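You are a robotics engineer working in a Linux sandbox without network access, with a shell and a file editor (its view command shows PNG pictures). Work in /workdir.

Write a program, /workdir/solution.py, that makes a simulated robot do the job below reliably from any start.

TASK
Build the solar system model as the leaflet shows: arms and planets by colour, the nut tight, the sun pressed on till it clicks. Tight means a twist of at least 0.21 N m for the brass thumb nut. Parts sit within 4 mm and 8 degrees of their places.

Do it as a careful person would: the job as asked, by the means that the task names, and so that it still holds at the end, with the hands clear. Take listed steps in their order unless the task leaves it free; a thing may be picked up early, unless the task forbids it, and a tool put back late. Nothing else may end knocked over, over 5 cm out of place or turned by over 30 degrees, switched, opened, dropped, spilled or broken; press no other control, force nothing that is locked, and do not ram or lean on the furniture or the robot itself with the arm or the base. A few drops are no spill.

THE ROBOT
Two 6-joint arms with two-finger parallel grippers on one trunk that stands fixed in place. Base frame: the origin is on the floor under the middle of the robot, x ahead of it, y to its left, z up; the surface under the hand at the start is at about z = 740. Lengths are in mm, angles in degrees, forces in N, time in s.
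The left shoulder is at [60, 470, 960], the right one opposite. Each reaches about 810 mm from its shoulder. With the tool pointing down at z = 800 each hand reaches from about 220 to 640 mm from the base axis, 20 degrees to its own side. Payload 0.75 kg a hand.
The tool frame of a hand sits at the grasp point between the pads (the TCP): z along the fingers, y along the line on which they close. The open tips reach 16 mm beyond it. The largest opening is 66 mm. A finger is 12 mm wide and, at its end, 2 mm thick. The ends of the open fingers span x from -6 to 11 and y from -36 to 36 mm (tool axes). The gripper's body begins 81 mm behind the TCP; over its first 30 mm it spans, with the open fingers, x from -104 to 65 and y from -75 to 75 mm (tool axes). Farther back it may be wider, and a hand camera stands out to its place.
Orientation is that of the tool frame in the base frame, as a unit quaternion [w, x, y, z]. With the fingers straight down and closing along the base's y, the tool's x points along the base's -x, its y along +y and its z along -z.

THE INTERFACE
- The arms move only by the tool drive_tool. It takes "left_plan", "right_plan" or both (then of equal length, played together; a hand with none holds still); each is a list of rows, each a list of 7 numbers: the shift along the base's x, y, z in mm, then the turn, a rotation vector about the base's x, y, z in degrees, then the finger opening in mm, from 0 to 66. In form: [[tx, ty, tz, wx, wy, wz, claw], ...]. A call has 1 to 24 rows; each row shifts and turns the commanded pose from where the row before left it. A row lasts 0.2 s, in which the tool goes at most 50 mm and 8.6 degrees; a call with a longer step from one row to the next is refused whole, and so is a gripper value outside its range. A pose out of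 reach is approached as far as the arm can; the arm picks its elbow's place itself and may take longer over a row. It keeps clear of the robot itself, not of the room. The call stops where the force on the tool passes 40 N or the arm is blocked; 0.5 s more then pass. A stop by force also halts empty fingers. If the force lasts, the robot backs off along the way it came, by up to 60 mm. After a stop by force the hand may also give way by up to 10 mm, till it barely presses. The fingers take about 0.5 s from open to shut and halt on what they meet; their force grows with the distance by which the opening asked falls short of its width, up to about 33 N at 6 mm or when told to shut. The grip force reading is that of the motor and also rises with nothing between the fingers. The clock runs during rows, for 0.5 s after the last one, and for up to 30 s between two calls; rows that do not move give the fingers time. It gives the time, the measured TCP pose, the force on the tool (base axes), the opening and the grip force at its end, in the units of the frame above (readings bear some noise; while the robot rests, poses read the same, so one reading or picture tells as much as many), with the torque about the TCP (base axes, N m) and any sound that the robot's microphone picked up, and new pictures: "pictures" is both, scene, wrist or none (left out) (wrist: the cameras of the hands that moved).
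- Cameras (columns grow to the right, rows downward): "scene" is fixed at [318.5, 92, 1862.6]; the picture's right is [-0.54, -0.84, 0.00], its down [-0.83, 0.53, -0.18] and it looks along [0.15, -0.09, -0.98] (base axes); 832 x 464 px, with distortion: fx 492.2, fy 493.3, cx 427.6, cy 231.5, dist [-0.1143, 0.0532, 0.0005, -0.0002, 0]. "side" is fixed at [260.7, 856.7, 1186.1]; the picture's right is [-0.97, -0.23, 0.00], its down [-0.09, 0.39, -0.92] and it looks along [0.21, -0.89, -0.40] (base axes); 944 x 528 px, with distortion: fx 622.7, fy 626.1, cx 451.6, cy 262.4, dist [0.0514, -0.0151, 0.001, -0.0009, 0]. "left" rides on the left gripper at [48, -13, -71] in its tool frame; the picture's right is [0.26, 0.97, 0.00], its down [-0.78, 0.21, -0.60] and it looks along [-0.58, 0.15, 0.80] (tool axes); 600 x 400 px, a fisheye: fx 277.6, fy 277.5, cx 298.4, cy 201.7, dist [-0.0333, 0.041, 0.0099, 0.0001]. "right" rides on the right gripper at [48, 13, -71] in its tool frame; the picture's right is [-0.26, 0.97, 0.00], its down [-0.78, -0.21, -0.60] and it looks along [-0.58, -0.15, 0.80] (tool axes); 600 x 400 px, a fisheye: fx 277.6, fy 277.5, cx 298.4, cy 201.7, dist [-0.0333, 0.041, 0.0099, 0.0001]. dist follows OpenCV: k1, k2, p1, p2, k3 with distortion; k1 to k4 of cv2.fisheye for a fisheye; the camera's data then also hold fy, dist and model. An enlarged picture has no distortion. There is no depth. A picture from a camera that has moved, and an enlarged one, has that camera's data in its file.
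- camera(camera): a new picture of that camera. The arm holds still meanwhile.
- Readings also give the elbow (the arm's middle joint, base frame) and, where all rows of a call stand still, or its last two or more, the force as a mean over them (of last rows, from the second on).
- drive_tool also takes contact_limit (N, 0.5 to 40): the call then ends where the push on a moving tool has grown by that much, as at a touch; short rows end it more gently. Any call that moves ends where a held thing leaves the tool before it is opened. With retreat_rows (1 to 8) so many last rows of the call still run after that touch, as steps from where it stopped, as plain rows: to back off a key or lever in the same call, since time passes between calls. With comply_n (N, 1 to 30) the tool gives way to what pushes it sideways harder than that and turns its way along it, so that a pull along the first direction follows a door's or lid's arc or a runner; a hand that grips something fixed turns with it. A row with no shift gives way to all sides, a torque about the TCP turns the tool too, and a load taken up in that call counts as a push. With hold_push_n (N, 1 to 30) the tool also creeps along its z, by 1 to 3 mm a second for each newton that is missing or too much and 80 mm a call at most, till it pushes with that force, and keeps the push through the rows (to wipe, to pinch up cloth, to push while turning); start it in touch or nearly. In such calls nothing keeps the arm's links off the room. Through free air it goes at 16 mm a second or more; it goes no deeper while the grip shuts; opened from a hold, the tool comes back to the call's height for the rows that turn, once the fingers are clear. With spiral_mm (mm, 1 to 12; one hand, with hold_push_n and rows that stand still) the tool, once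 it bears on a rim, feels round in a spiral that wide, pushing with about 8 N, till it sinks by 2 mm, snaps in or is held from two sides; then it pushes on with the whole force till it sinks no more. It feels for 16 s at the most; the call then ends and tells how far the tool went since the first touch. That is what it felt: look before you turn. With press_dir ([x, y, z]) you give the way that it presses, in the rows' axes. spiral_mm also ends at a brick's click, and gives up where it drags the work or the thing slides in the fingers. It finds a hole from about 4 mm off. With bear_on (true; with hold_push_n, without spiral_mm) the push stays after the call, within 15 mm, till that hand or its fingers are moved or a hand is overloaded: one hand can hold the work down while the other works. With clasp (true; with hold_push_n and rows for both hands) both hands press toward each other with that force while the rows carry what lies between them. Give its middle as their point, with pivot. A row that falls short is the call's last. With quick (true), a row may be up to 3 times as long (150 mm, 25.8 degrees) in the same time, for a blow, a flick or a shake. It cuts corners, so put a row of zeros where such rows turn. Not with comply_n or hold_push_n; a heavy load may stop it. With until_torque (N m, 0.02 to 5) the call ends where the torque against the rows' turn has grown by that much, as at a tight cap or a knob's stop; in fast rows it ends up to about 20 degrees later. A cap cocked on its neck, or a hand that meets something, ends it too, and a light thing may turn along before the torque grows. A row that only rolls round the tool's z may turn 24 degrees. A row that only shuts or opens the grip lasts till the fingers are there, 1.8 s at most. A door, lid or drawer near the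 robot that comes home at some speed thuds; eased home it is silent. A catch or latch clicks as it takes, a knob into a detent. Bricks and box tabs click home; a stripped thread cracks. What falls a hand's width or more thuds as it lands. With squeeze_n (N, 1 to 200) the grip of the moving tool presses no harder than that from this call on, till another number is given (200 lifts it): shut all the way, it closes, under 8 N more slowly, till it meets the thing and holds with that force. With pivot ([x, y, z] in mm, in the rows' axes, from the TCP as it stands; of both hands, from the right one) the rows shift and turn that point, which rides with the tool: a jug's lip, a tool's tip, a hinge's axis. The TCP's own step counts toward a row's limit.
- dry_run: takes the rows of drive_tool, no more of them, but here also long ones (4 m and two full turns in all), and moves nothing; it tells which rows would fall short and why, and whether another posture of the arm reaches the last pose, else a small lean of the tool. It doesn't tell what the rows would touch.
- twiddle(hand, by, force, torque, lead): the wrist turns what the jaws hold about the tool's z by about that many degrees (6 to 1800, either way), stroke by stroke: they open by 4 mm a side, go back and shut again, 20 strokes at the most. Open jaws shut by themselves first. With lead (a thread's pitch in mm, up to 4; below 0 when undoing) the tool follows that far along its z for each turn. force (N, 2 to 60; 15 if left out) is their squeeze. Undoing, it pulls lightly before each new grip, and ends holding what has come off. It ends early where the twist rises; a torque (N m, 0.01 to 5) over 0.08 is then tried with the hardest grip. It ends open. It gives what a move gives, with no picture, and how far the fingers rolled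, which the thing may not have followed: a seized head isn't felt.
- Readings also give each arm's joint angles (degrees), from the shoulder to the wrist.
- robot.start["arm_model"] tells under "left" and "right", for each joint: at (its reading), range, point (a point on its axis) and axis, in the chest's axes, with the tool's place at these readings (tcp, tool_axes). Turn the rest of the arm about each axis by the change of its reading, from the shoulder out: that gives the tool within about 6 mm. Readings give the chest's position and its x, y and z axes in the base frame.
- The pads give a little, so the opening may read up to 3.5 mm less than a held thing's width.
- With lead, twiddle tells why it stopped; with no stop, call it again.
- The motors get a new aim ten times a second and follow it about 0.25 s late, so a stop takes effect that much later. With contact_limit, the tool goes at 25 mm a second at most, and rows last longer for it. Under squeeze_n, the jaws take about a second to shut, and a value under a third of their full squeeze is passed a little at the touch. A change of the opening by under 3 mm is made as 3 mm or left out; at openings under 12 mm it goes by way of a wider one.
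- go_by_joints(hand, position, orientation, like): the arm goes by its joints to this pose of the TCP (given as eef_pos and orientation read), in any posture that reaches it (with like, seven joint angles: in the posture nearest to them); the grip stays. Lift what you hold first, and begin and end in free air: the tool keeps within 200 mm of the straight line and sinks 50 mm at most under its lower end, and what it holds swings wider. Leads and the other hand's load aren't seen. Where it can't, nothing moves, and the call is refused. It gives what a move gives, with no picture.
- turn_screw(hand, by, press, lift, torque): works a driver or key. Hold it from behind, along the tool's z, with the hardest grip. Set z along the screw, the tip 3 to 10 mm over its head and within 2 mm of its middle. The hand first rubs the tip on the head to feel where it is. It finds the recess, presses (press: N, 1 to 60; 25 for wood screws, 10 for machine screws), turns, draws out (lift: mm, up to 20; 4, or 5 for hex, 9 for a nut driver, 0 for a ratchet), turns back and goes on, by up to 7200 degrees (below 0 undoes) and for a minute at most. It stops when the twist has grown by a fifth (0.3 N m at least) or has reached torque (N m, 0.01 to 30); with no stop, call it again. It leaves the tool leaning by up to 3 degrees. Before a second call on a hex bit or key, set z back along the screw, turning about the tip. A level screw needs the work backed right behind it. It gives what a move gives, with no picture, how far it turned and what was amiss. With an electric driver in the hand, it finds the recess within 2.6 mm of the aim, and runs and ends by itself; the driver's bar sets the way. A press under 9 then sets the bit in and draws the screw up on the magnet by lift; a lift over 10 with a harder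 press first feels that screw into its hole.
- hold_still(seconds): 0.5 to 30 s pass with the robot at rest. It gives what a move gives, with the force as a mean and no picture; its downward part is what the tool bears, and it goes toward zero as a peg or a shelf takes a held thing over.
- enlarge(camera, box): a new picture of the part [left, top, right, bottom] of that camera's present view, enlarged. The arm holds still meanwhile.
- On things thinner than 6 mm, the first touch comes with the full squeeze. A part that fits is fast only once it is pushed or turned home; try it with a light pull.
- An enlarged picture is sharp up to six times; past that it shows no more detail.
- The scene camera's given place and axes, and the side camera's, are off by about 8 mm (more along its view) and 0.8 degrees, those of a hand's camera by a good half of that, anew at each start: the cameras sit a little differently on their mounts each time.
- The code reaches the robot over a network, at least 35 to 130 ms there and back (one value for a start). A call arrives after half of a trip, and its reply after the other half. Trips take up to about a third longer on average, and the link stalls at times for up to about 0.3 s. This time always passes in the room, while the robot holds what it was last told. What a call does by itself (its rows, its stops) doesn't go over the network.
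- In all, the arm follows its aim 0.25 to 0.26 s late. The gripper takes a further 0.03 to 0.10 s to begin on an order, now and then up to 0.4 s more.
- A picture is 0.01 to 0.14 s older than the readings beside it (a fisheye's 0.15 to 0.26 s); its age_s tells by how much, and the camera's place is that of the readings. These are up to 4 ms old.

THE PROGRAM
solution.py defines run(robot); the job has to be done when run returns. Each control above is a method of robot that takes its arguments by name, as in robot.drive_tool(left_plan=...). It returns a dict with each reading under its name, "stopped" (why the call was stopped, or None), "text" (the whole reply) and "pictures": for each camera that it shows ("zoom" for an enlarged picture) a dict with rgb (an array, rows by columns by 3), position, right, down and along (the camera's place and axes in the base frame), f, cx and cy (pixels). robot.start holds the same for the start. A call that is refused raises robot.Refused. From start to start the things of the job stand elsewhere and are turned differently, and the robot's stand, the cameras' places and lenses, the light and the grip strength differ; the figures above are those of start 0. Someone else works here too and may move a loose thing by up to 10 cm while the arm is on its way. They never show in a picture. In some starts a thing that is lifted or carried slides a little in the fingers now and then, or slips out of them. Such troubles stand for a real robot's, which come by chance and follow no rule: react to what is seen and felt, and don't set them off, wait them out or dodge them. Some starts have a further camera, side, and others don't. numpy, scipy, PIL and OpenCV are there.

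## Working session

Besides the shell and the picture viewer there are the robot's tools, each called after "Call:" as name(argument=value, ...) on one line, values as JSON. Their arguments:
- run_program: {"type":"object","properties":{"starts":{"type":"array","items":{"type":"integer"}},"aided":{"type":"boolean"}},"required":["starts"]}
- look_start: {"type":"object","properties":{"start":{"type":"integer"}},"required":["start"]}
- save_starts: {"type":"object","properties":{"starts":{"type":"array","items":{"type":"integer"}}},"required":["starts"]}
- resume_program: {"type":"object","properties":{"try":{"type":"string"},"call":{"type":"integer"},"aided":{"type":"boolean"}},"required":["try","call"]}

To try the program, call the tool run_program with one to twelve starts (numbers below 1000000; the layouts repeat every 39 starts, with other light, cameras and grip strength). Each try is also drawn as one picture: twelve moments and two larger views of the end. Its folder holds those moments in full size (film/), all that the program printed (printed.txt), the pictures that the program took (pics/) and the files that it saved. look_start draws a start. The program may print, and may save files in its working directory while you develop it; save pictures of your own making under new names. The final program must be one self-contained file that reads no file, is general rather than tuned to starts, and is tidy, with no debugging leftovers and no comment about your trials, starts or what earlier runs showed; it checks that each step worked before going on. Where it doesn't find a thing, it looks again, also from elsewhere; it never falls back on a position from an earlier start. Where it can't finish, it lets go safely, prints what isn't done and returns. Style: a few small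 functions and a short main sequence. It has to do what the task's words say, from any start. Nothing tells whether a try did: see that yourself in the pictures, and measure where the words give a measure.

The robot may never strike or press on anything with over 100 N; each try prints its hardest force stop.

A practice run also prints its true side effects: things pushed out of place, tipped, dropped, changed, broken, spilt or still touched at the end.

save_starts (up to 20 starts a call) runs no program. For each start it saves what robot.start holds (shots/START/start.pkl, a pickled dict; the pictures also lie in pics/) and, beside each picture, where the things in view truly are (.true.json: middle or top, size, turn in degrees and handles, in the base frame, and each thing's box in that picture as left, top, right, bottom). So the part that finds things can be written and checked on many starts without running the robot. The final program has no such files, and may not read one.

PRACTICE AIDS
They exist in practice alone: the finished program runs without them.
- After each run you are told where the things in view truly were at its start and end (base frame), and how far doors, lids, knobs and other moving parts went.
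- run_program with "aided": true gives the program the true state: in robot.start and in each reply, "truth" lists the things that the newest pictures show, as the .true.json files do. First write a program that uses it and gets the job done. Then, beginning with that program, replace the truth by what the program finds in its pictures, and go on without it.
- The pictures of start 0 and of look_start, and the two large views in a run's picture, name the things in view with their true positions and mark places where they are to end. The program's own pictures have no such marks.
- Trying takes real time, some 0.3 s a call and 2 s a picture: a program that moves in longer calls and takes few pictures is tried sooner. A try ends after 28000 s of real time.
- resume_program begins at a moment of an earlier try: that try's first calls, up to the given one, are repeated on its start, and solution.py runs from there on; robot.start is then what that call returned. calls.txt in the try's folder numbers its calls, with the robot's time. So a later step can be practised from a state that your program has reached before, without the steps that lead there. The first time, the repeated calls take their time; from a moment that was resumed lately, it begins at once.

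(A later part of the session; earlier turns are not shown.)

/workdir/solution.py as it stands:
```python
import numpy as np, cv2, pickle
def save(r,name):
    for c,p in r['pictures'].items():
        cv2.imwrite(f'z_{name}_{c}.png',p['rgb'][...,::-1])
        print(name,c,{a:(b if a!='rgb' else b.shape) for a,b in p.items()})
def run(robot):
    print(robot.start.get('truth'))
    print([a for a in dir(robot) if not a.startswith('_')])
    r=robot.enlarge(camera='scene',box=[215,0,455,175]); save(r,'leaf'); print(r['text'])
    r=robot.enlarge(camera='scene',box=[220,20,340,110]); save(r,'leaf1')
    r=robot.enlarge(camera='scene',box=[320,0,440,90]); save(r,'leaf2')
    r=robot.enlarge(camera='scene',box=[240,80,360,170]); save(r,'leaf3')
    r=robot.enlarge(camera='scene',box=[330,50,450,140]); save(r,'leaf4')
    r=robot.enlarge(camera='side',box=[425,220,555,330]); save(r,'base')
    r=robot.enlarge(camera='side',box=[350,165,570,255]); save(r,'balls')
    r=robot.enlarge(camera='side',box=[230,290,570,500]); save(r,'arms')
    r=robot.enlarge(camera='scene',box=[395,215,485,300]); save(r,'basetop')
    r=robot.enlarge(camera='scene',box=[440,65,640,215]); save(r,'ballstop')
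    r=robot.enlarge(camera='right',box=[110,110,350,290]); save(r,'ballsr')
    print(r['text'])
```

View /workdir/runs/003_start0/film.png

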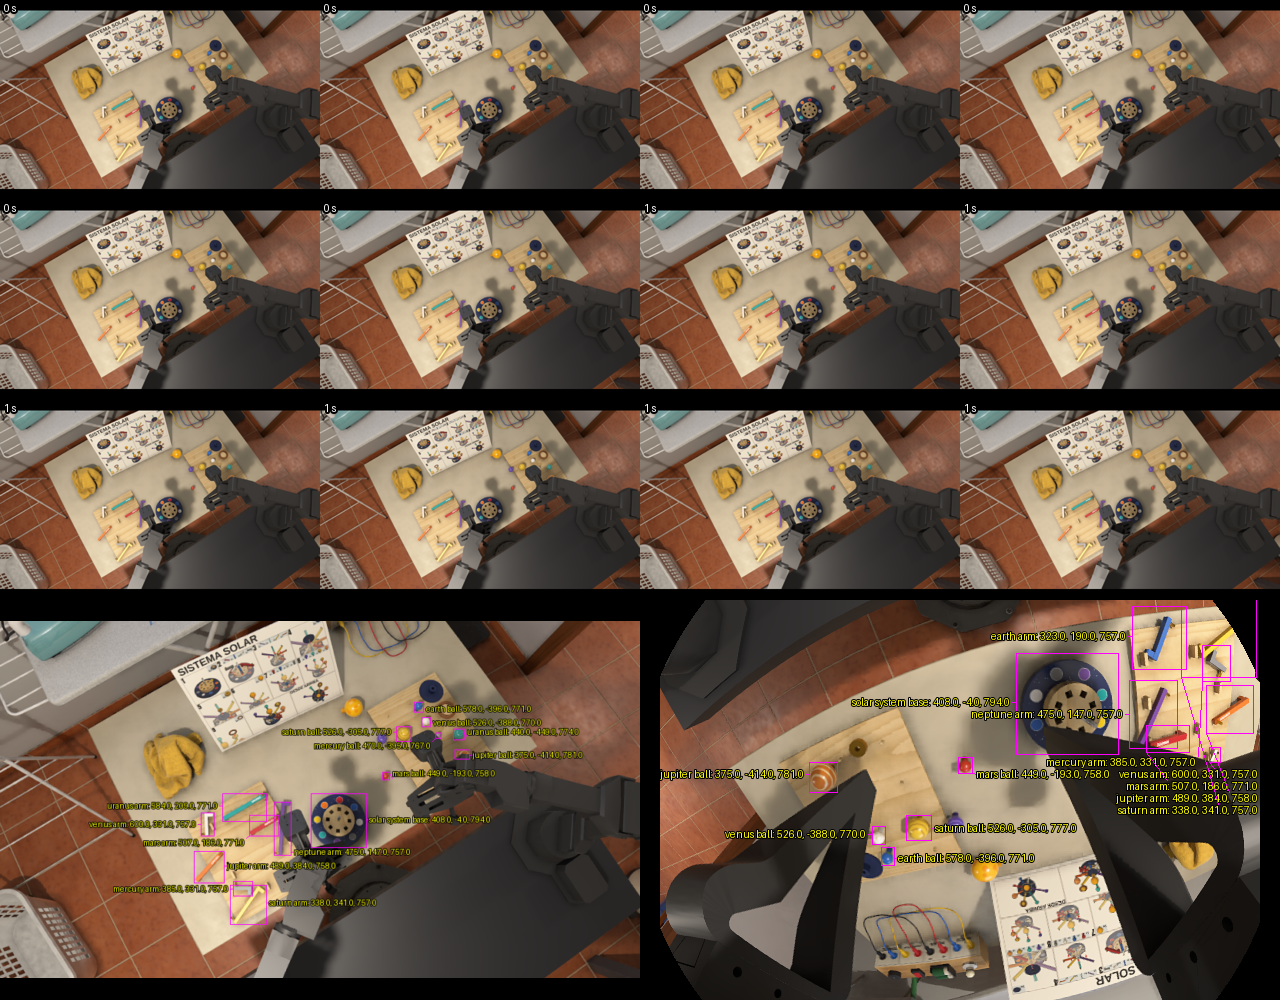

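View /workdir/runs/003_start0/z_leaf_zoom.png

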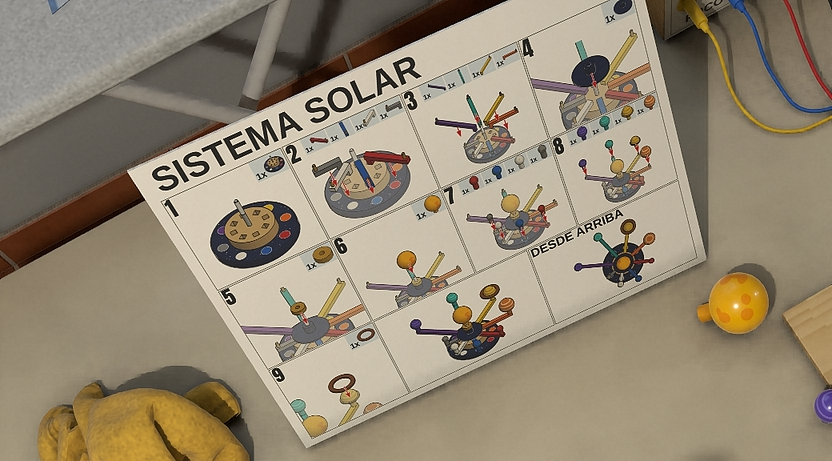

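```bash
cd /workdir/runs/003_start0 && python3 -c "
import cv2, numpy as np
a=[cv2.imread(f'z_leaf{i}_zoom.png') for i in (1,2,3,4)]
cv2.imwrite('../../tmp/a.png',np.vstack([np.hstack(a[:2]),np.hstack(a[2:])]))
a=[cv2.resize(cv2.imread(f'z_{i}_zoom.png'),(944,523)) for i in ('base','balls','arms','ballstop')]
cv2.imwrite('../../tmp/b.png',np.vstack([np.hstack(a[:2]),np.hstack(a[2:])]))
"
```

```text
(no output)
```

View /workdir/tmp/a.png

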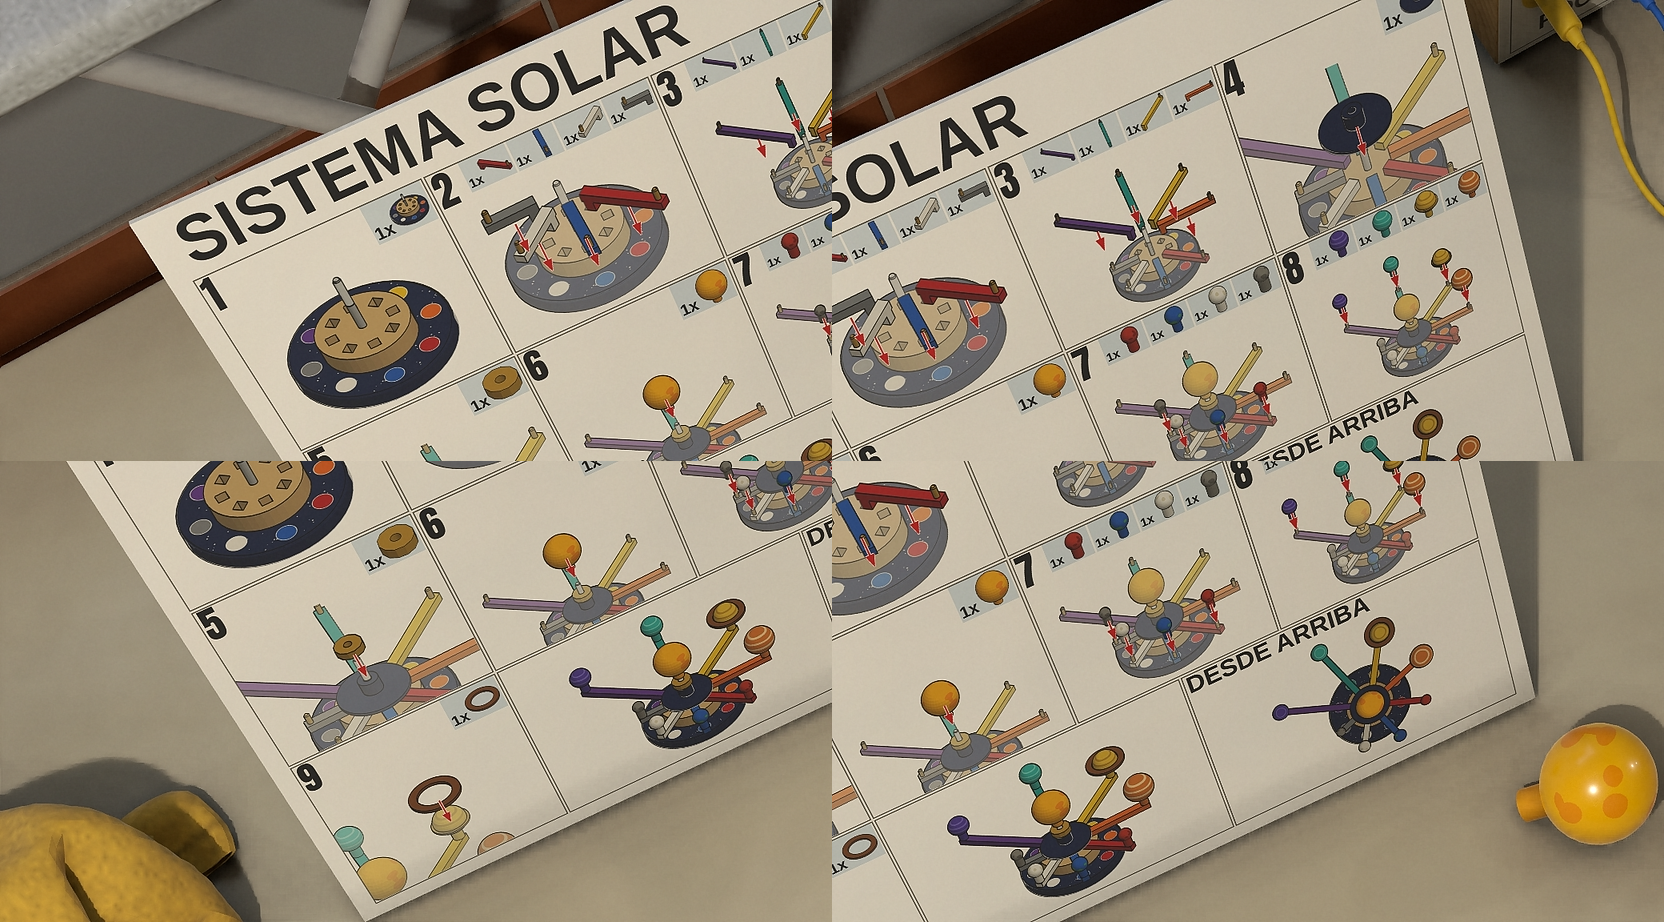

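View /workdir/tmp/b.png

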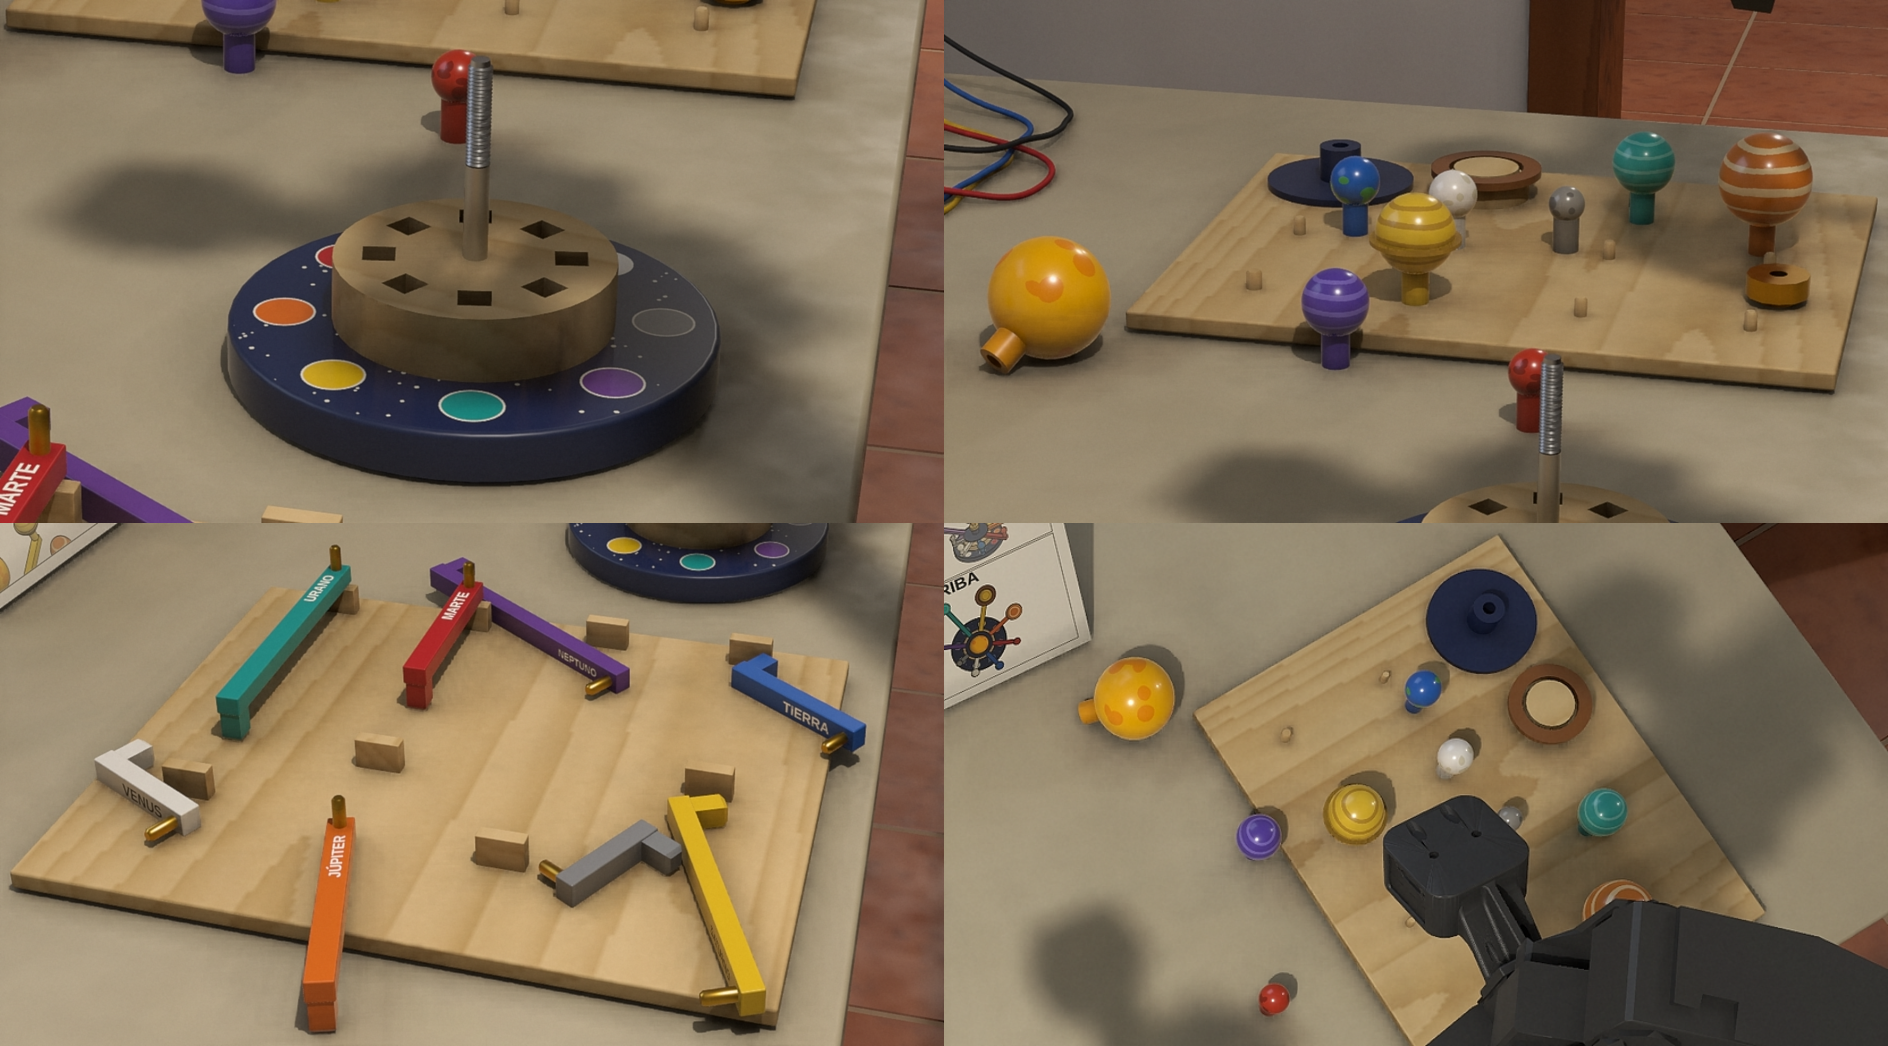

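```bash
cd /workdir && cat > truth.py <<'EOF'
import json,glob,pickle
def truth(i):
    d={}
    for f in glob.glob(f'/workdir/shots/{i}/pics/*.true.json'):
        for t in json.load(open(f))['things']: d[t['name']]=t
    return d
def start(i): return pickle.load(open(f'/workdir/shots/{i}/start.pkl','rb'))
EOF
python3 -c "
from truth import *
import collections
T=[truth(i) for i in range(39)]
names=collections.Counter(n for t in T for n in t)
print(names)
for n in ['solar system base']:
  for i,t in enumerate(T):
    x=t[n]; s=start(i); print(i,x['centre'],x['yaw'],x['size'],list(s['pictures']), s['left_eef_pos'],s['right_eef_pos'],s['pictures']['scene']['position'])
for n in names:
  print(n,set(tuple(t[n]['size']) for t in T if n in t), collections.Counter((t[n]['tilt']) for t in T if n in t))
"
```

```text
Counter({'solar system base': 39, 'mercury arm': 39, 'venus arm': 39, 'earth arm': 39, 'mars arm': 39, 'jupiter arm': 39, 'saturn arm': 39, 'uranus arm': 39, 'neptune arm': 39, 'mercury ball': 39, 'venus ball': 39, 'earth ball': 39, 'mars ball': 39, 'jupiter ball': 39, 'saturn ball': 39, 'uranus ball': 39})
0 [408.0, -4.0, 794.0] -12.0 [160.0, 160.0, 108.0] ['scene', 'right', 'left', 'side'] [331.5, 121.9, 1029.0] [313.0, -163.9, 1090.1] [ 318.5   92.  1862.6]
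1 [484.0, -44.0, 794.0] 76.0 [160.0, 160.0, 108.0] ['scene', 'right', 'left', 'side'] [267.4, 109.8, 1074.6] [349.1, -229.5, 1064.0] [ 168.6  231.3 1816.6]
2 [485.0, -114.0, 794.0] 1.0 [160.0, 160.0, 108.0] ['scene', 'right', 'left', 'side'] [279.1, 70.7, 1062.6] [326.0, -261.4, 1075.0] [ 265.9  163.6 1844.7]
3 [402.0, 4.0, 794.0] -15.0 [160.0, 160.0, 108.0] ['scene', 'right', 'left', 'side'] [312.6, 165.4, 1049.4] [327.4, -129.6, 996.2] [ 283.7 -219.2 1809.1]
4 [567.0, -36.0, 794.0] 171.0 [160.0, 160.0, 108.0] ['scene', 'right', 'left', 'side'] [329.9, 124.8, 1006.4] [313.3, -162.1, 1081.6] [ 311.6 -201.6 1866.7]
5 [532.0, 4.0, 794.0] -52.0 [160.0, 160.0, 108.0] ['scene', 'right', 'left', 'side'] [331.6, 120.7, 987.0] [373.1, -186.5, 1003.3] [ 536.2  147.7 1876.5]
6 [471.0, -76.0, 794.0] -21.0 [160.0, 160.0, 108.0] ['scene', 'right', 'left', 'side'] [335.2, 109.7, 1008.9] [367.4, -196.2, 984.8] [ 604.2   68.3 1857.8]
7 [502.0, -17.0, 794.0] 18.0 [160.0, 160.0, 108.0] ['scene', 'right', 'left', 'side'] [329.9, 125.8, 1034.5] [300.8, -185.4, 1089.0] [ 494.3   68.4 1866. ]
8 [369.0, 32.0, 794.0] -145.0 [160.0, 160.0, 108.0] ['scene', 'right', 'left', 'side'] [328.0, 130.7, 1027.0] [330.6, -122.2, 1003.0] [ 653.9 -217.  1831.8]
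9 [474.0, -6.0, 794.0] -45.0 [160.0, 160.0, 108.0] ['scene', 'right', 'left', 'side'] [267.8, 109.1, 1078.8] [318.8, -152.2, 1048.6] [ 483.5 -160.6 1857.6]
10 [563.0, 37.0, 794.0] 178.0 [160.0, 160.0, 108.0] ['scene', 'right', 'left', 'side'] [374.5, 183.8, 992.1] [339.0, -96.7, 1030.3] [ 700.3  148.1 1859.1]
11 [469.0, -48.0, 794.0] -105.0 [160.0, 160.0, 108.0] ['scene', 'right', 'left', 'side'] [279.1, 74.6, 1052.2] [364.4, -202.6, 1024.0] [ 510.7 -245.3 1882.1]
12 [549.0, -108.0, 794.0] 96.0 [160.0, 160.0, 108.0] ['scene', 'right', 'left', 'side'] [282.3, 60.9, 1077.9] [353.3, -222.4, 1044.5] [ 310.  -216.  1874.9]
13 [490.0, 3.0, 794.0] 125.0 [160.0, 160.0, 108.0] ['scene', 'right', 'left', 'side'] [263.1, 119.5, 1068.7] [259.3, -128.0, 1088.3] [ 233.6  281.2 1800. ]
14 [520.0, 78.0, 794.0] -105.0 [160.0, 160.0, 108.0] ['scene', 'right', 'left', 'side'] [318.7, 270.8, 1065.0] [340.4, -92.8, 1039.2] [ 555.9  146.1 1883.2]
15 [425.0, -33.0, 794.0] 105.0 [160.0, 160.0, 108.0] ['scene', 'right', 'left', 'side'] [341.2, 88.0, 1024.1] [321.7, -144.6, 1005.6] [ 528.  -133.9 1875.7]
16 [555.0, 33.0, 794.0] -151.0 [160.0, 160.0, 108.0] ['scene', 'right', 'left', 'side'] [262.2, 121.2, 1078.4] [273.2, -92.9, 1057.3] [ 252.2 -168.2 1849.8]
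17 [510.0, -10.0, 794.0] 74.0 [160.0, 160.0, 108.0] ['scene', 'right', 'left', 'side'] [338.1, 100.1, 1048.1] [372.8, -186.5, 989.2] [ 326.   214.4 1866.5]
18 [446.0, -60.0, 794.0] -17.0 [160.0, 160.0, 108.0] ['scene', 'right', 'left', 'side'] [348.1, 53.9, 992.3] [314.0, -161.3, 1057.7] [ 706.4  104.1 1807.8]
19 [467.0, -69.0, 794.0] 172.0 [160.0, 160.0, 108.0] ['scene', 'right', 'left', 'side'] [339.0, 97.6, 1032.6] [355.5, -218.1, 1064.8] [ 585.5 -273.  1848.7]
20 [546.0, -104.0, 794.0] 169.0 [160.0, 160.0, 108.0] ['scene', 'right', 'left', 'side'] [286.3, 31.5, 1038.0] [397.2, -280.2, 1067.3] [ 324.6  140.6 1827.3]
21 [507.0, -16.0, 794.0] -33.0 [160.0, 160.0, 108.0] ['scene', 'right', 'left', 'side'] [264.5, 117.3, 1077.6] [327.3, -131.6, 1039.6] [ 618.  -124.5 1868.6]
22 [417.0, -29.0, 794.0] -18.0 [160.0, 160.0, 108.0] ['scene', 'right', 'left', 'side'] [344.0, 76.6, 1024.2] [318.8, -151.4, 1051.9] [ 785.2 -152.3 1808.5]
23 [529.0, -30.0, 794.0] -12.0 [160.0, 160.0, 108.0] ['scene', 'right', 'left', 'side'] [333.2, 115.0, 1008.1] [404.2, -304.6, 1062.4] [ 127.   187.3 1839.1]
24 [441.0, -53.0, 794.0] 94.0 [160.0, 160.0, 108.0] ['scene', 'right', 'left', 'side'] [319.7, 149.2, 1049.3] [368.1, -196.4, 1022.6] [ 567.   121.3 1828.1]
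25 [492.0, -146.0, 794.0] -8.0 [160.0, 160.0, 108.0] ['scene', 'right', 'left', 'side'] [350.8, 19.0, 959.7] [464.7, -322.9, 1001.7] [ 185.6   48.3 1832.1]
26 [550.0, -1.0, 794.0] -106.0 [160.0, 160.0, 108.0] ['scene', 'right', 'left', 'side'] [261.7, 124.0, 1082.0] [337.9, -98.2, 981.7] [ 748.5  135.4 1847.4]
27 [498.0, -31.0, 794.0] -27.0 [160.0, 160.0, 108.0] ['scene', 'right', 'left', 'side'] [268.3, 106.7, 1068.8] [325.0, -137.1, 990.4] [ 722.8  150.9 1843.7]
28 [450.0, -49.0, 794.0] 6.0 [160.0, 160.0, 108.0] ['scene', 'right', 'left', 'side'] [315.0, 160.2, 1063.2] [330.8, -123.0, 1050.2] [ 598.  -169.5 1847.3]
29 [551.0, -36.0, 794.0] 2.0 [160.0, 160.0, 108.0] ['scene', 'right', 'left', 'side'] [337.7, 101.9, 1048.6] [310.3, -168.5, 1074.1] [ 220.2  175.5 1854.8]
30 [522.0, -54.0, 794.0] -160.0 [160.0, 160.0, 108.0] ['scene', 'right', 'left', 'side'] [333.5, 116.3, 1004.0] [368.4, -194.8, 1007.4] [ 246.7  172.2 1812.1]
31 [385.0, 41.0, 794.0] 161.0 [160.0, 160.0, 108.0] ['scene', 'right', 'left', 'side'] [386.9, 261.7, 1053.6] [323.4, -140.4, 1033.9] [6.2840e+02 1.6000e+00 1.8531e+03]
32 [445.0, -27.0, 794.0] 175.0 [160.0, 160.0, 108.0] ['scene', 'right', 'left', 'side'] [337.2, 104.0, 1000.5] [355.8, -218.4, 1054.8] [ 505.1 -253.  1849.4]
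33 [539.0, -72.0, 794.0] 177.0 [160.0, 160.0, 108.0] ['scene', 'right', 'left', 'side'] [331.2, 122.1, 1021.4] [318.3, -152.4, 1021.3] [ 289.   164.8 1839.8]
34 [372.0, 1.0, 794.0] -63.0 [160.0, 160.0, 108.0] ['scene', 'right', 'left', 'side'] [319.7, 150.2, 1050.3] [321.8, -144.0, 1007.1] [ 524.6  145.1 1871.6]
35 [475.0, 80.0, 794.0] 46.0 [160.0, 160.0, 108.0] ['scene', 'right', 'left', 'side'] [332.7, 252.9, 1064.4] [275.1, -86.4, 1066.6] [ 258.1   86.7 1890.8]
36 [437.0, 62.0, 794.0] -107.0 [160.0, 160.0, 108.0] ['scene', 'right', 'left', 'side'] [391.8, 268.2, 1036.8] [279.5, -72.2, 1055.4] [ 734.4   42.1 1836.4]
37 [419.0, 5.0, 794.0] -91.0 [160.0, 160.0, 108.0] ['scene', 'right', 'left', 'side'] [325.8, 136.7, 1039.6] [323.3, -140.6, 1020.7] [ 561.2  -64.3 1922.7]
38 [499.0, -37.0, 794.0] 53.0 [160.0, 160.0, 108.0] ['scene', 'right', 'left', 'side'] [319.3, 151.2, 1057.3] [368.5, -195.9, 1032.0] [ 534.7  135.7 1879.4]
solar system base {(160.0, 160.0, 108.0)} Counter({0: 39})
mercury arm {(53.0, 12.0, 40.0)} Counter({90: 24, 0: 7, 6: 5, 21: 1, 75: 1, 36: 1})
venus arm {(66.0, 12.0, 40.0)} Counter({90: 30, 5: 5, 0: 2, 94: 1, 15: 1})
earth arm {(79.0, 12.0, 40.0)} Counter({90: 30, 4: 3, 0: 1, 85: 1, 106: 1, 95: 1, 87: 1, 89: 1})
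mars arm {(92.0, 12.0, 40.0)} Counter({90: 26, 0: 12, 12: 1})
jupiter arm {(107.0, 12.0, 40.0)} Counter({0: 16, 90: 15, 3: 6, 89: 1, 14: 1})
saturn arm {(123.0, 12.0, 40.0)} Counter({90: 18, 2: 10, 8: 3, 0: 3, 91: 1, 81: 1, 13: 1, 99: 1, 100: 1})
uranus arm {(139.0, 12.0, 40.0)} Counter({90: 15, 0: 14, 2: 9, 12: 1})
neptune arm {(155.0, 12.0, 40.0)} Counter({0: 22, 90: 15, 2: 1, 82: 1})
mercury ball {(18.0, 18.0, 33.0)} Counter({0: 39})
venus ball {(24.0, 24.0, 39.0)} Counter({0: 39})
earth ball {(25.0, 25.0, 40.0)} Counter({0: 39})
mars ball {(21.0, 21.0, 36.0)} Counter({0: 39})
jupiter ball {(46.0, 46.0, 61.0)} Counter({0: 39})
saturn ball {(44.0, 44.0, 53.0)} Counter({0: 37, 169: 1, 147: 1})
uranus ball {(32.0, 32.0, 47.0)} Counter({0: 39})
```

```bash
cd /workdir && python3 -c "
from truth import *
import numpy as np
T=[truth(i) for i in range(39)]
for n in T[0]:
  c=np.array([t[n]['centre'] for t in T]); print(n,c.min(0),c.max(0))
for i,t in enumerate(T):
  print(i,' | '.join('%s %d %d %d y%d t%d [%d %d]'%(n[:3],*x['centre'],x['yaw'],x['tilt'],*x['foot_top_z']) for n,x in t.items() if 'arm' in n and x['tilt'] not in (0,90)), ' | '.join('%s %s t%d'%(n,x['centre'],x['tilt']) for n,x in t.items() if 'ball' in n and x['tilt']!=0))
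"
python3 -c "
import cv2, numpy as np
ims=[cv2.imread(f'/workdir/shots/{i}/pics/000_side.png') for i in range(39)]
print(set(i.shape for i in ims))
for k in range(0,39,6):
    t=[cv2.resize(i,(944,528)) for i in ims[k:k+6]]
    while len(t)<6: t.append(np.zeros_like(t[0]))
    for j,x in enumerate(t): cv2.putText(x,str(k+j),(5,25),0,1,(0,255,0),2)
    cv2.imwrite(f'/workdir/tmp/sd{k}.png',np.vstack([np.hstack(t[r*2:r*2+2]) for r in range(3)]))
"
```

```text
solar system base [ 369. -146.  794.] [567.  80. 794.]
mercury arm [353. 282. 749.] [527. 507. 771.]
venus arm [486. 248. 746.] [698. 536. 771.]
earth arm [269.  96. 746.] [416. 340. 771.]
mars arm [443.  83. 757.] [625. 408. 771.]
jupiter arm [426. 203. 746.] [590. 524. 771.]
saturn arm [268. 234. 753.] [449. 501. 771.]
uranus arm [546. 153. 757.] [701. 375. 771.]
neptune arm [367.  99. 757.] [514. 368. 771.]
mercury ball [ 347. -471.  767.] [ 658. -212.  767.]
venus ball [ 409. -433.  770.] [ 578. -231.  770.]
earth ball [ 316. -454.  771.] [ 637. -235.  771.]
mars ball [ 286. -348.  758.] [514. -67. 769.]
jupiter ball [ 303. -440.  781.] [ 572. -232.  781.]
saturn ball [ 286. -347.  765.] [564.  53. 777.]
uranus ball [ 335. -511.  774.] [ 591. -220.  774.]
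0 jup 489 384 758 y-72 t3 [736 780] 
1 mer 467 373 758 y-109 t6 [736 780] | ven 657 311 758 y-124 t5 [736 780] | sat 362 378 758 y-93 t2 [736 780] 
2 ura 701 201 758 y138 t2 [736 780] 
3 mer 431 462 758 y-15 t6 [736 780] saturn ball [544.0, -94.0, 766.0] t169
4 ear 324 231 758 y10 t4 [736 780] | sat 361 386 756 y-99 t91 [740 772] | ura 654 208 758 y-150 t2 [736 780] 
5 jup 532 476 757 y-86 t89 [740 774] | sat 317 452 756 y41 t81 [735 776] 
6 mer 400 295 765 y-93 t21 [737 793] | ear 359 115 753 y139 t85 [739 768] | jup 532 368 758 y-115 t3 [736 780] | sat 322 340 758 y-105 t13 [725 792] 
7 mer 455 396 749 y-4 t75 [739 760] 
8 jup 479 426 758 y-105 t3 [736 780] | sat 320 394 758 y18 t2 [736 780] 
9 ven 575 431 758 y-178 t5 [736 780] | ear 281 194 752 y148 t106 [736 769] | sat 303 399 764 y95 t8 [736 791] 
10 jup 475 429 761 y124 t14 [729 792] | sat 333 423 758 y-51 t2 [736 780] 
11 ear 385 125 754 y66 t95 [739 769] | ura 658 266 758 y100 t2 [736 780] 
12  
13 ura 608 259 758 y138 t2 [736 780] 
14 ven 563 536 758 y-104 t5 [736 780] | ear 318 264 756 y-72 t87 [739 772] | sat 368 498 758 y-91 t2 [736 780] 
15 ear 321 122 758 y57 t4 [736 780] 
16  
17 sat 362 346 758 y29 t2 [736 780] 
18 sat 396 361 758 y-96 t2 [736 780] 
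19 jup 523 326 758 y-119 t3 [736 780] | sat 397 340 753 y13 t8 [725 780] 
20 mer 471 311 758 y-106 t6 [736 780] | nep 475 99 758 y104 t2 [736 780] 
21 ven 610 417 756 y165 t94 [739 773] | sat 268 404 755 y-136 t99 [736 775] | ura 608 244 758 y178 t2 [736 780] 
22 ven 638 351 758 y-177 t5 [736 780] | mar 534 126 765 y90 t12 [739 791] | sat 331 363 758 y-95 t2 [736 780] | ura 645 236 758 y136 t2 [736 780] | nep 514 185 758 y123 t82 [749 766] 
23 ven 617 391 753 y144 t15 [725 781] 
24  
25 sat 283 306 753 y96 t8 [725 780] 
26 mer 433 475 758 y-35 t6 [736 780] | ura 642 293 758 y-176 t2 [736 780] 
27  saturn ball [505.0, -125.0, 765.0] t147
28 jup 493 432 758 y-62 t3 [736 780] 
29  
30 ven 610 372 758 y-162 t5 [736 780] | sat 333 355 758 y-55 t2 [736 780] | ura 638 210 758 y-129 t2 [736 780] 
31 mer 361 458 758 y-109 t6 [736 780] | ura 611 351 758 y89 t12 [725 792] 
32 ear 319 204 755 y0 t89 [740 770] 
33 mer 507 345 758 y-88 t36 [739 777] | sat 389 371 754 y-146 t100 [738 770] 
34 sat 310 394 758 y-109 t2 [736 780] 
35 ear 344 294 758 y46 t4 [736 780] | ura 655 366 758 y-121 t2 [736 780] 
36 jup 501 462 758 y-58 t3 [736 780] | sat 318 468 758 y-77 t2 [736 780] 
37  
38  
{(528, 944, 3)}
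```

View /workdir/tmp/sd0.png

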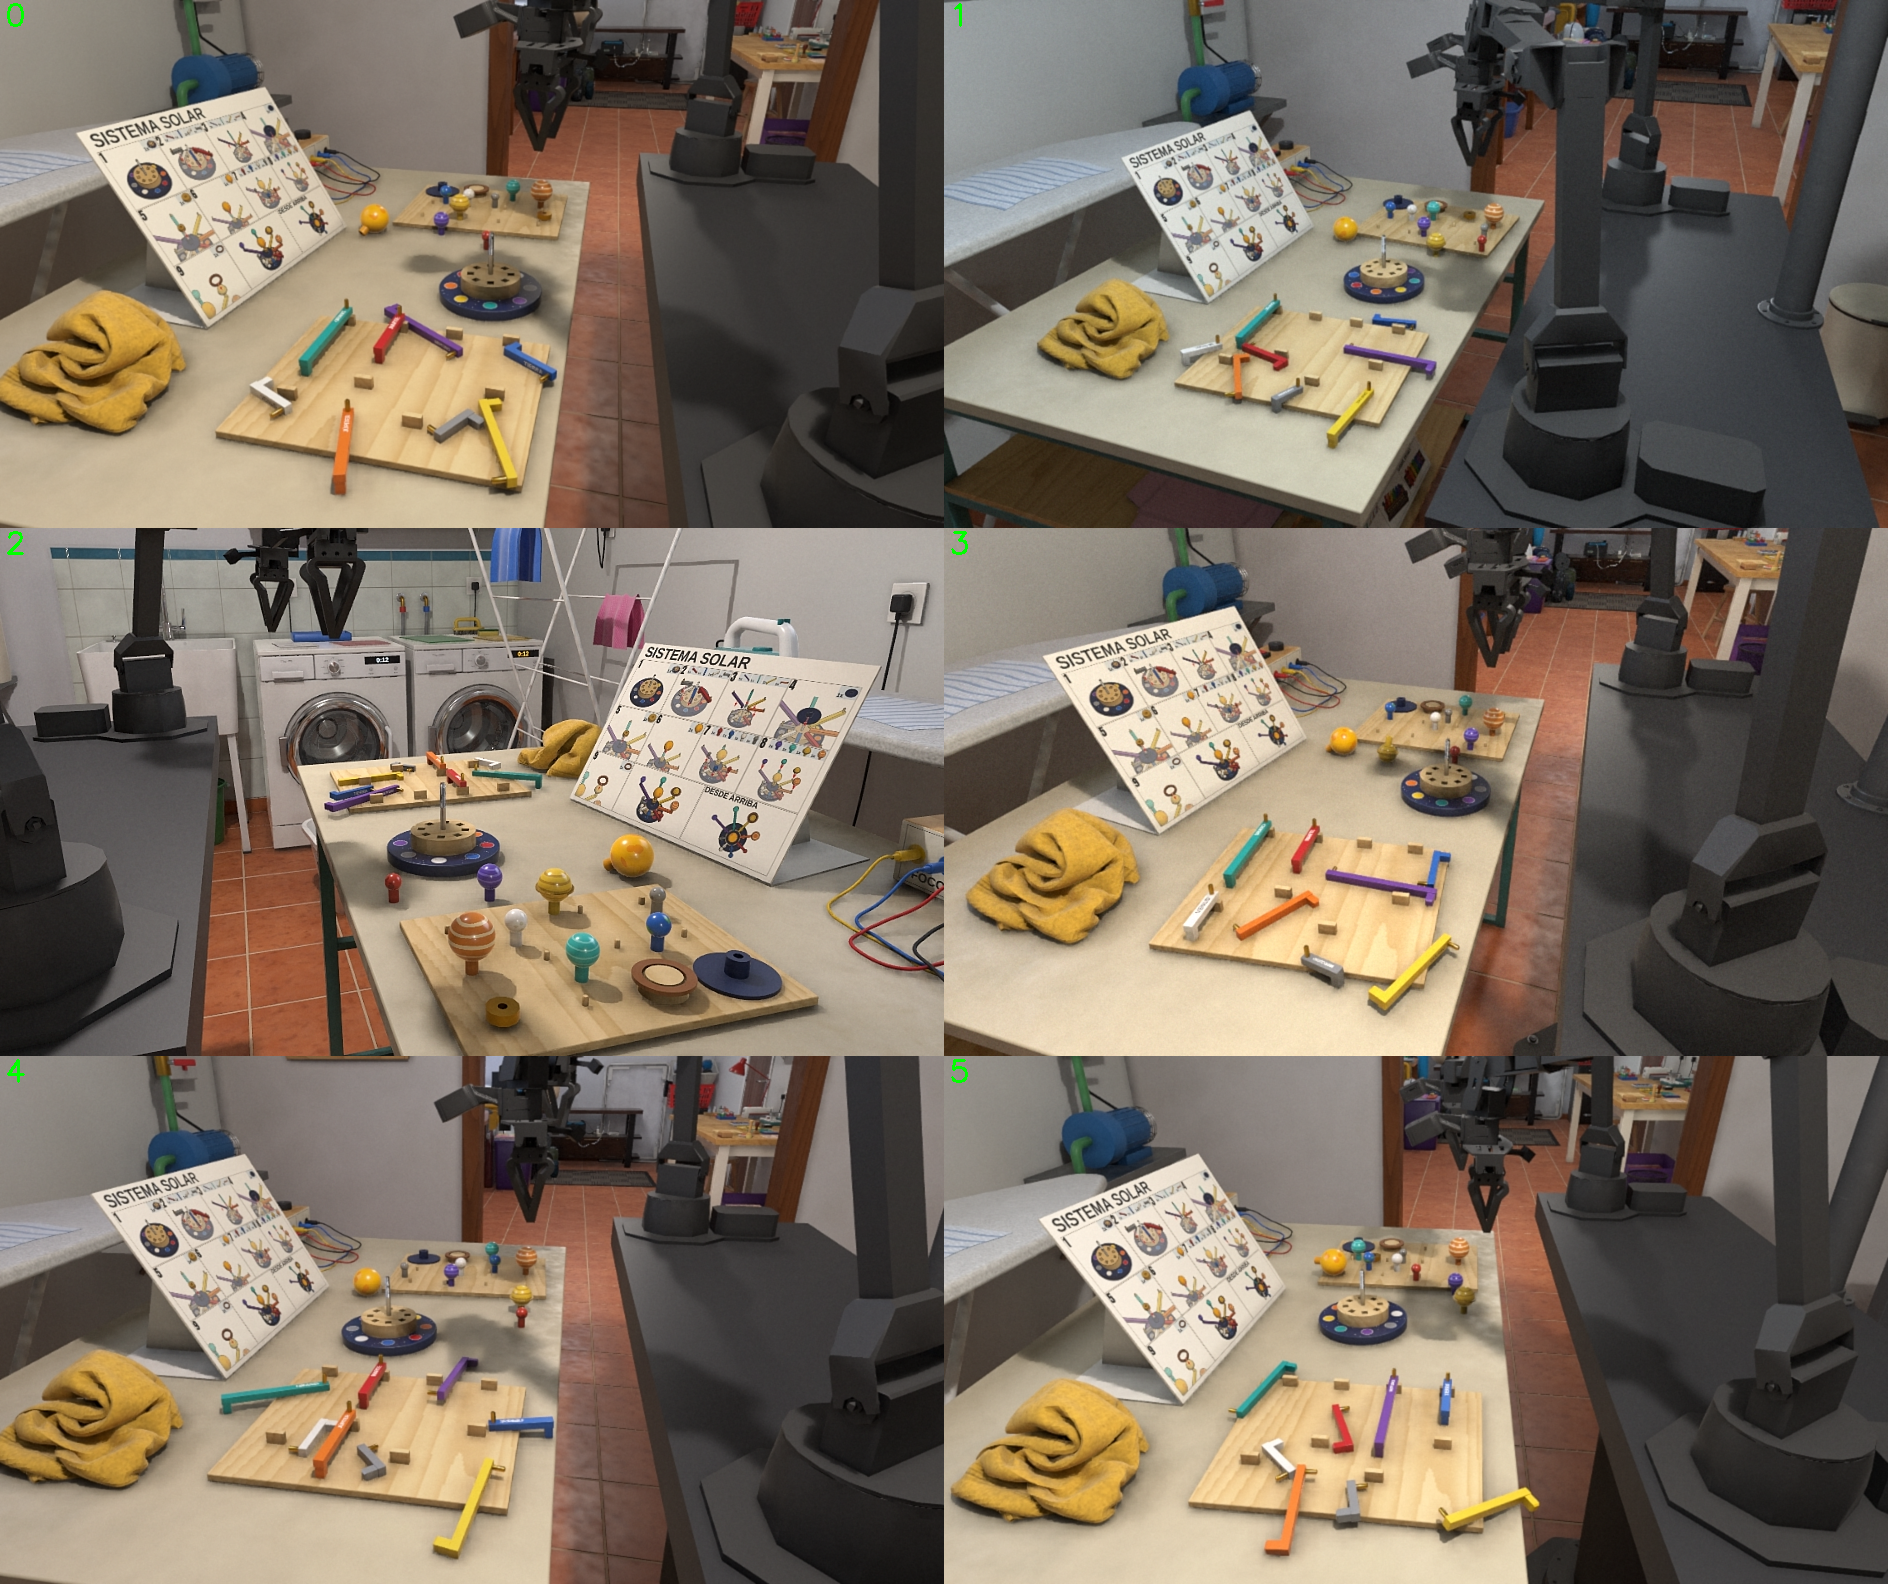

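```bash
cd /workdir && cat > dev0.py <<'EOF'
import numpy as np, cv2, pickle, time, os
from scipy.spatial.transform import Rotation as Rot
LOG=[]
def Rq(q): return Rot.from_quat([q[1],q[2],q[3],q[0]]).as_matrix()
def rv(v): return Rot.from_rotvec(np.radians(v)).as_matrix()
DOWN=np.diag([-1.,1,-1])
def down(yaw): return rv([0,0,yaw])@DOWN
class B:
    def __init__(s,robot):
        s.r=robot; s.last=robot.start; s.gap={'left':66,'right':66}; s.n=0
    def pose(s,h): return np.array(s.last[h+'_eef_pos']),Rq(s.last[h+'_orientation'])
    def call(s,name,**k):
        t=time.time(); r=getattr(s.r,name)(**k); s.dt=time.time()-t
        if 'left_eef_pos' in r: s.last=r
        return r
    def rel(s,h,d,w=(0,0,0),gap=None,n=None,still=0,**k):
        d=np.array(d,float); w=np.array(w,float)
        if gap is not None: s.gap[h]=gap
        n=n or max(1,int(np.ceil(max(np.linalg.norm(d)/40,np.linalg.norm(w)/8))))
        rows=[[*(d/n),*(w/n),s.gap[h]] for _ in range(n)]+[[0]*6+[s.gap[h]]]*still
        rows=[[float(x) for x in r] for r in rows]
        for i in range(0,len(rows),24):
            r=s.call('drive_tool',**{h+'_plan':rows[i:i+24]},**k)
        return r
    def go(s,h,p,R,it=1,**k):
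        for i in range(it):
            p0,R0=s.pose(h)
            r=s.rel(h,np.array(p)-p0,np.degrees(Rot.from_matrix(R@R0.T).as_rotvec()),**k)
            p1,R1=s.pose(h)
            print('go',h,np.round(p,1),'err',np.round(p1-p,1),np.round(np.degrees(Rot.from_matrix(R1@R.T).as_rotvec()),2),'F',r[h+'_contact_force'],r['stopped'],'dt %.1f t %.1f'%(s.dt,r['time']))
        return r
    def pic(s,cam,box=None,tag=''):
        r=s.call('enlarge',camera=cam,box=box) if box else s.call('camera',camera=cam)
        p=dict(list(r['pictures'].values())[0]); p['state']={k:v for k,v in s.last.items() if k not in('pictures','text','arm_model')}; p['cam']=cam;p['tag']=tag;p['box']=box
        pickle.dump(p,open(f'p{s.n:03d}.pkl','wb')); cv2.imwrite(f'p{s.n:03d}.png',p['rgb'][...,::-1]); print('pic',s.n,cam,tag,'dt %.1f'%s.dt); s.n+=1
        return p
EOF
cat dev0.py > solution.py; cat >> solution.py <<'EOF'
def run(robot):
    print(os.getcwd(), os.path.exists('/workdir/dev0.py'), os.cpu_count())
    b=B(robot)
    r=b.rel('left',[0,0,0]); print(r['text']); print({k:v for k,v in r.items() if k!='text'})
    b.go('left',[380,0,900],down(0),it=3)
    for d in ([0,0,0],[1,0,0],[1,0,0],[1,0,0],[-1,0,0],[-1,0,0],[-1,0,0],[0,1,0],[0,1,0],[0,1,0],[0,-1,0],[0,-1,0],[0,-1,0],[0,0,1],[0,0,1],[0,0,1],[0,0,-1],[0,0,-1],[0,0,-1]):
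        p0=b.pose('left')[0]; r=b.rel('left',d); print(d,np.round(b.pose('left')[0]-p0,1),r['left_contact_force'],'%.2f'%b.dt)
    b.pic('left'); b.pic('left',[150,30,450,330])
    b.go('left',[420,0,880],rv([0,25,0])@down(0),it=2)
    b.pic('left'); b.pic('left',[150,30,450,330])
    b.rel('left',[0,0,0],gap=12,still=3)
    b.pic('left'); b.pic('left',[200,130,400,330])
    b.rel('left',[0,0,0],gap=0,still=3)
    b.pic('left'); b.pic('left',[200,130,400,330])
    b.pic('side');b.pic('scene')
EOF
```

```text
(no output)
```

Call:
run_program(starts=[0])

```text
start 0: the program ran to its end; ended at 26 s after 37 calls; force stops 0; side effects: none; picture: runs/004_start0/film.png
truly, at the start (base frame, mm): solar system base middle [408.0, -4.0, 794.0], turned -12.0 degrees; mercury arm middle [385.0, 331.0, 757.0], turned 60.0 degrees; venus arm middle [600.0, 331.0, 757.0], turned 154.0 degrees; earth arm middle [323.0, 190.0, 757.0], turned 147.0 degrees; mars arm middle [507.0, 186.0, 771.0], turned -91.0 degrees; jupiter arm middle [489.0, 384.0, 758.0], turned -72.0 degrees; saturn arm middle [338.0, 341.0, 757.0], turned 114.0 degrees; uranus arm middle [584.0, 209.0, 771.0], turned -91.0 degrees; neptune arm middle [475.0, 147.0, 757.0], turned 147.0 degrees; mercury ball middle [470.0, -395.0, 767.0], turned 96.0 degrees; venus ball middle [526.0, -388.0, 770.0], turned -40.0 degrees; earth ball middle [578.0, -396.0, 771.0], turned 106.0 degrees; mars ball middle [449.0, -193.0, 758.0], turned 93.0 degrees; jupiter ball middle [375.0, -414.0, 781.0], turned 78.0 degrees; saturn ball middle [526.0, -305.0, 777.0], turned 160.0 degrees; uranus ball middle [440.0, -449.0, 774.0], turned -6.0 degrees
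truly, at the end (base frame, mm): solar system base middle [408.0, -4.0, 794.0], turned -12.0 degrees; mercury arm middle [385.0, 331.0, 757.0], turned 60.0 degrees; venus arm middle [600.0, 331.0, 757.0], turned 154.0 degrees; earth arm middle [323.0, 190.0, 757.0], turned 147.0 degrees; mars arm middle [507.0, 186.0, 771.0], turned -91.0 degrees; jupiter arm middle [489.0, 384.0, 758.0], turned -72.0 degrees; saturn arm middle [338.0, 341.0, 757.0], turned 114.0 degrees; uranus arm middle [584.0, 209.0, 771.0], turned -91.0 degrees; neptune arm middle [475.0, 147.0, 757.0], turned 147.0 degrees; mercury ball middle [470.0, -395.0, 767.0], turned 96.0 degrees; venus ball middle [526.0, -388.0, 770.0], turned -40.0 degrees; earth ball middle [578.0, -396.0, 771.0], turned 106.0 degrees; mars ball middle [449.0, -193.0, 758.0], turned 93.0 degrees; jupiter ball middle [375.0, -414.0, 781.0], turned 78.0 degrees; saturn ball middle [526.0, -305.0, 777.0], turned 160.0 degrees; uranus ball middle [440.0, -449.0, 774.0], turned -6.0 degrees
force': [-1.6, 2.4, -2.0], 'left_mean force': [-1.81, 2.02, -1.32], 'left_ft_torque': [-0.09, -0.22, 0.01], 'left_finger_gap': 66.0, 'left_gripper_force': 0.0, 'left_joint angles': [52.0, 17.0, 0.0, 73.2, 0.0, 90.8, 51.8], 'left_elbow': [149.0, 355.9, 1229.8], 'right_eef_pos': [313.0, -163.8, 1090.2], 'right_orientation': [-0.003, -0.002, 1.0, -0.006], 'right_contact_force': [-2.0, -2.8, -3.1], 'right_mean force': [-1.86, -2.51, -2.25], 'right_ft_torque': [0.13, -0.21, 0.0], 'right_finger_gap': 66.0, 'right_gripper_force': 0.0, 'right_joint angles': [50.5, 8.4, 0.0, 73.6, -0.1, 98.8, 50.2], 'right_elbow': [126.1, -390.9, 1248.2], "left joints allow a turn about the tool's z of": [220.0, -120.0], 'chest position': [-0.1, 0.1, 959.9], 'chest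 axes': [[1.0, 0.0, 0.0], [0.0, 1.0, 0.0], [0.0, 0.0, 1.0]], 'pictures': {}}
go left [380   0 900] err [-2.4  3.9 -0.9] [ 0.23  0.11 -0.11] F [-9.5, 16.5, -3.4] None dt 0.8 t 2.4
go left [380   0 900] err [ 1.  -1.  -0.3] [-0.23 -0.23  0.  ] F [-10.9, 17.6, -2.9] None dt 0.4 t 3.2
go left [380   0 900] err [ 1.  -0.9 -0.3] [-0.23 -0.23  0.  ] F [3.0, -5.4, 3.7] None dt 0.4 t 4.0
[0, 0, 0] [-0.1  0.  -0.1] [4.1, -6.0, 2.9] 0.42
[1, 0, 0] [ 0.   0.  -0.1] [-3.3, 6.4, 1.2] 0.42
[1, 0, 0] [ 0.4 -0.3  1.1] [-11.4, 16.9, -2.5] 0.69
[1, 0, 0] [ 0.4 -0.5  0.5] [-11.1, 17.7, -2.1] 0.41
[-1, 0, 0] [ 0.   0.  -0.4] [-11.0, 15.8, -1.0] 0.42
[-1, 0, 0] [0.  0.  0.3] [1.7, -3.5, 3.9] 0.42
[-1, 0, 0] [-0.2  0.4 -0.7] [5.2, -6.3, 3.1] 0.43
[0, 1, 0] [-0.9  1.  -2.9] [-3.0, 4.0, -0.9] 0.43
[0, 1, 0] [-0.5  0.5 -0.3] [6.5, -11.0, 2.9] 0.43
[0, 1, 0] [-0.5  0.9 -2. ] [8.3, -12.8, 2.0] 0.69
[0, -1, 0] [ 0.1 -0.2  0.3] [-7.4, 9.1, -3.8] 0.42
[0, -1, 0] [ 0.8 -0.9  2.1] [-8.5, 13.0, -2.6] 0.42
[0, -1, 0] [ 0.5 -0.8  2.4] [-10.9, 15.8, -2.0] 0.43
[0, 0, 1] [ 0.  -0.1  1.5] [-4.0, 7.4, -0.6] 0.42
[0, 0, 1] [-0.1  0.1 -0.1] [-7.3, 11.6, -1.8] 0.43
[0, 0, 1] [-0.3  0.3  0.1] [-6.4, 10.8, -2.2] 0.42
[0, 0, -1] [0.1 0.  0. ] [-7.5, 9.6, -2.1] 0.66
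[0, 0, -1] [ 0.  -0.2  0.2] [-11.4, 14.3, -2.8] 0.41
[0, 0, -1] [ 0.  -0.1  0. ] [-7.2, 10.8, -0.4] 0.42
pic 0 left  dt 1.0
pic 1 left  dt 0.8
go left [420   0 880] err [-24.8   0.3  18.5] [ -0.28 -18.12   0.89] F [-4.0, 6.2, 1.5] None dt 0.6 t 20.7
go left [420   0 880] err [-27.6   0.2   9.8] [  0.19 -17.2    0.31] F [1.5, -1.9, -0.4] None dt 0.4 t 21.5
pic 2 left  dt 0.8
pic 3 left  dt 0.7
pic 4 left  dt 0.9
pic 5 left  dt 0.8
pic 6 left  dt 0.7
pic 7 left  dt 0.7
pic 8 side  dt 0.9
pic 9 scene  dt 0.7
```

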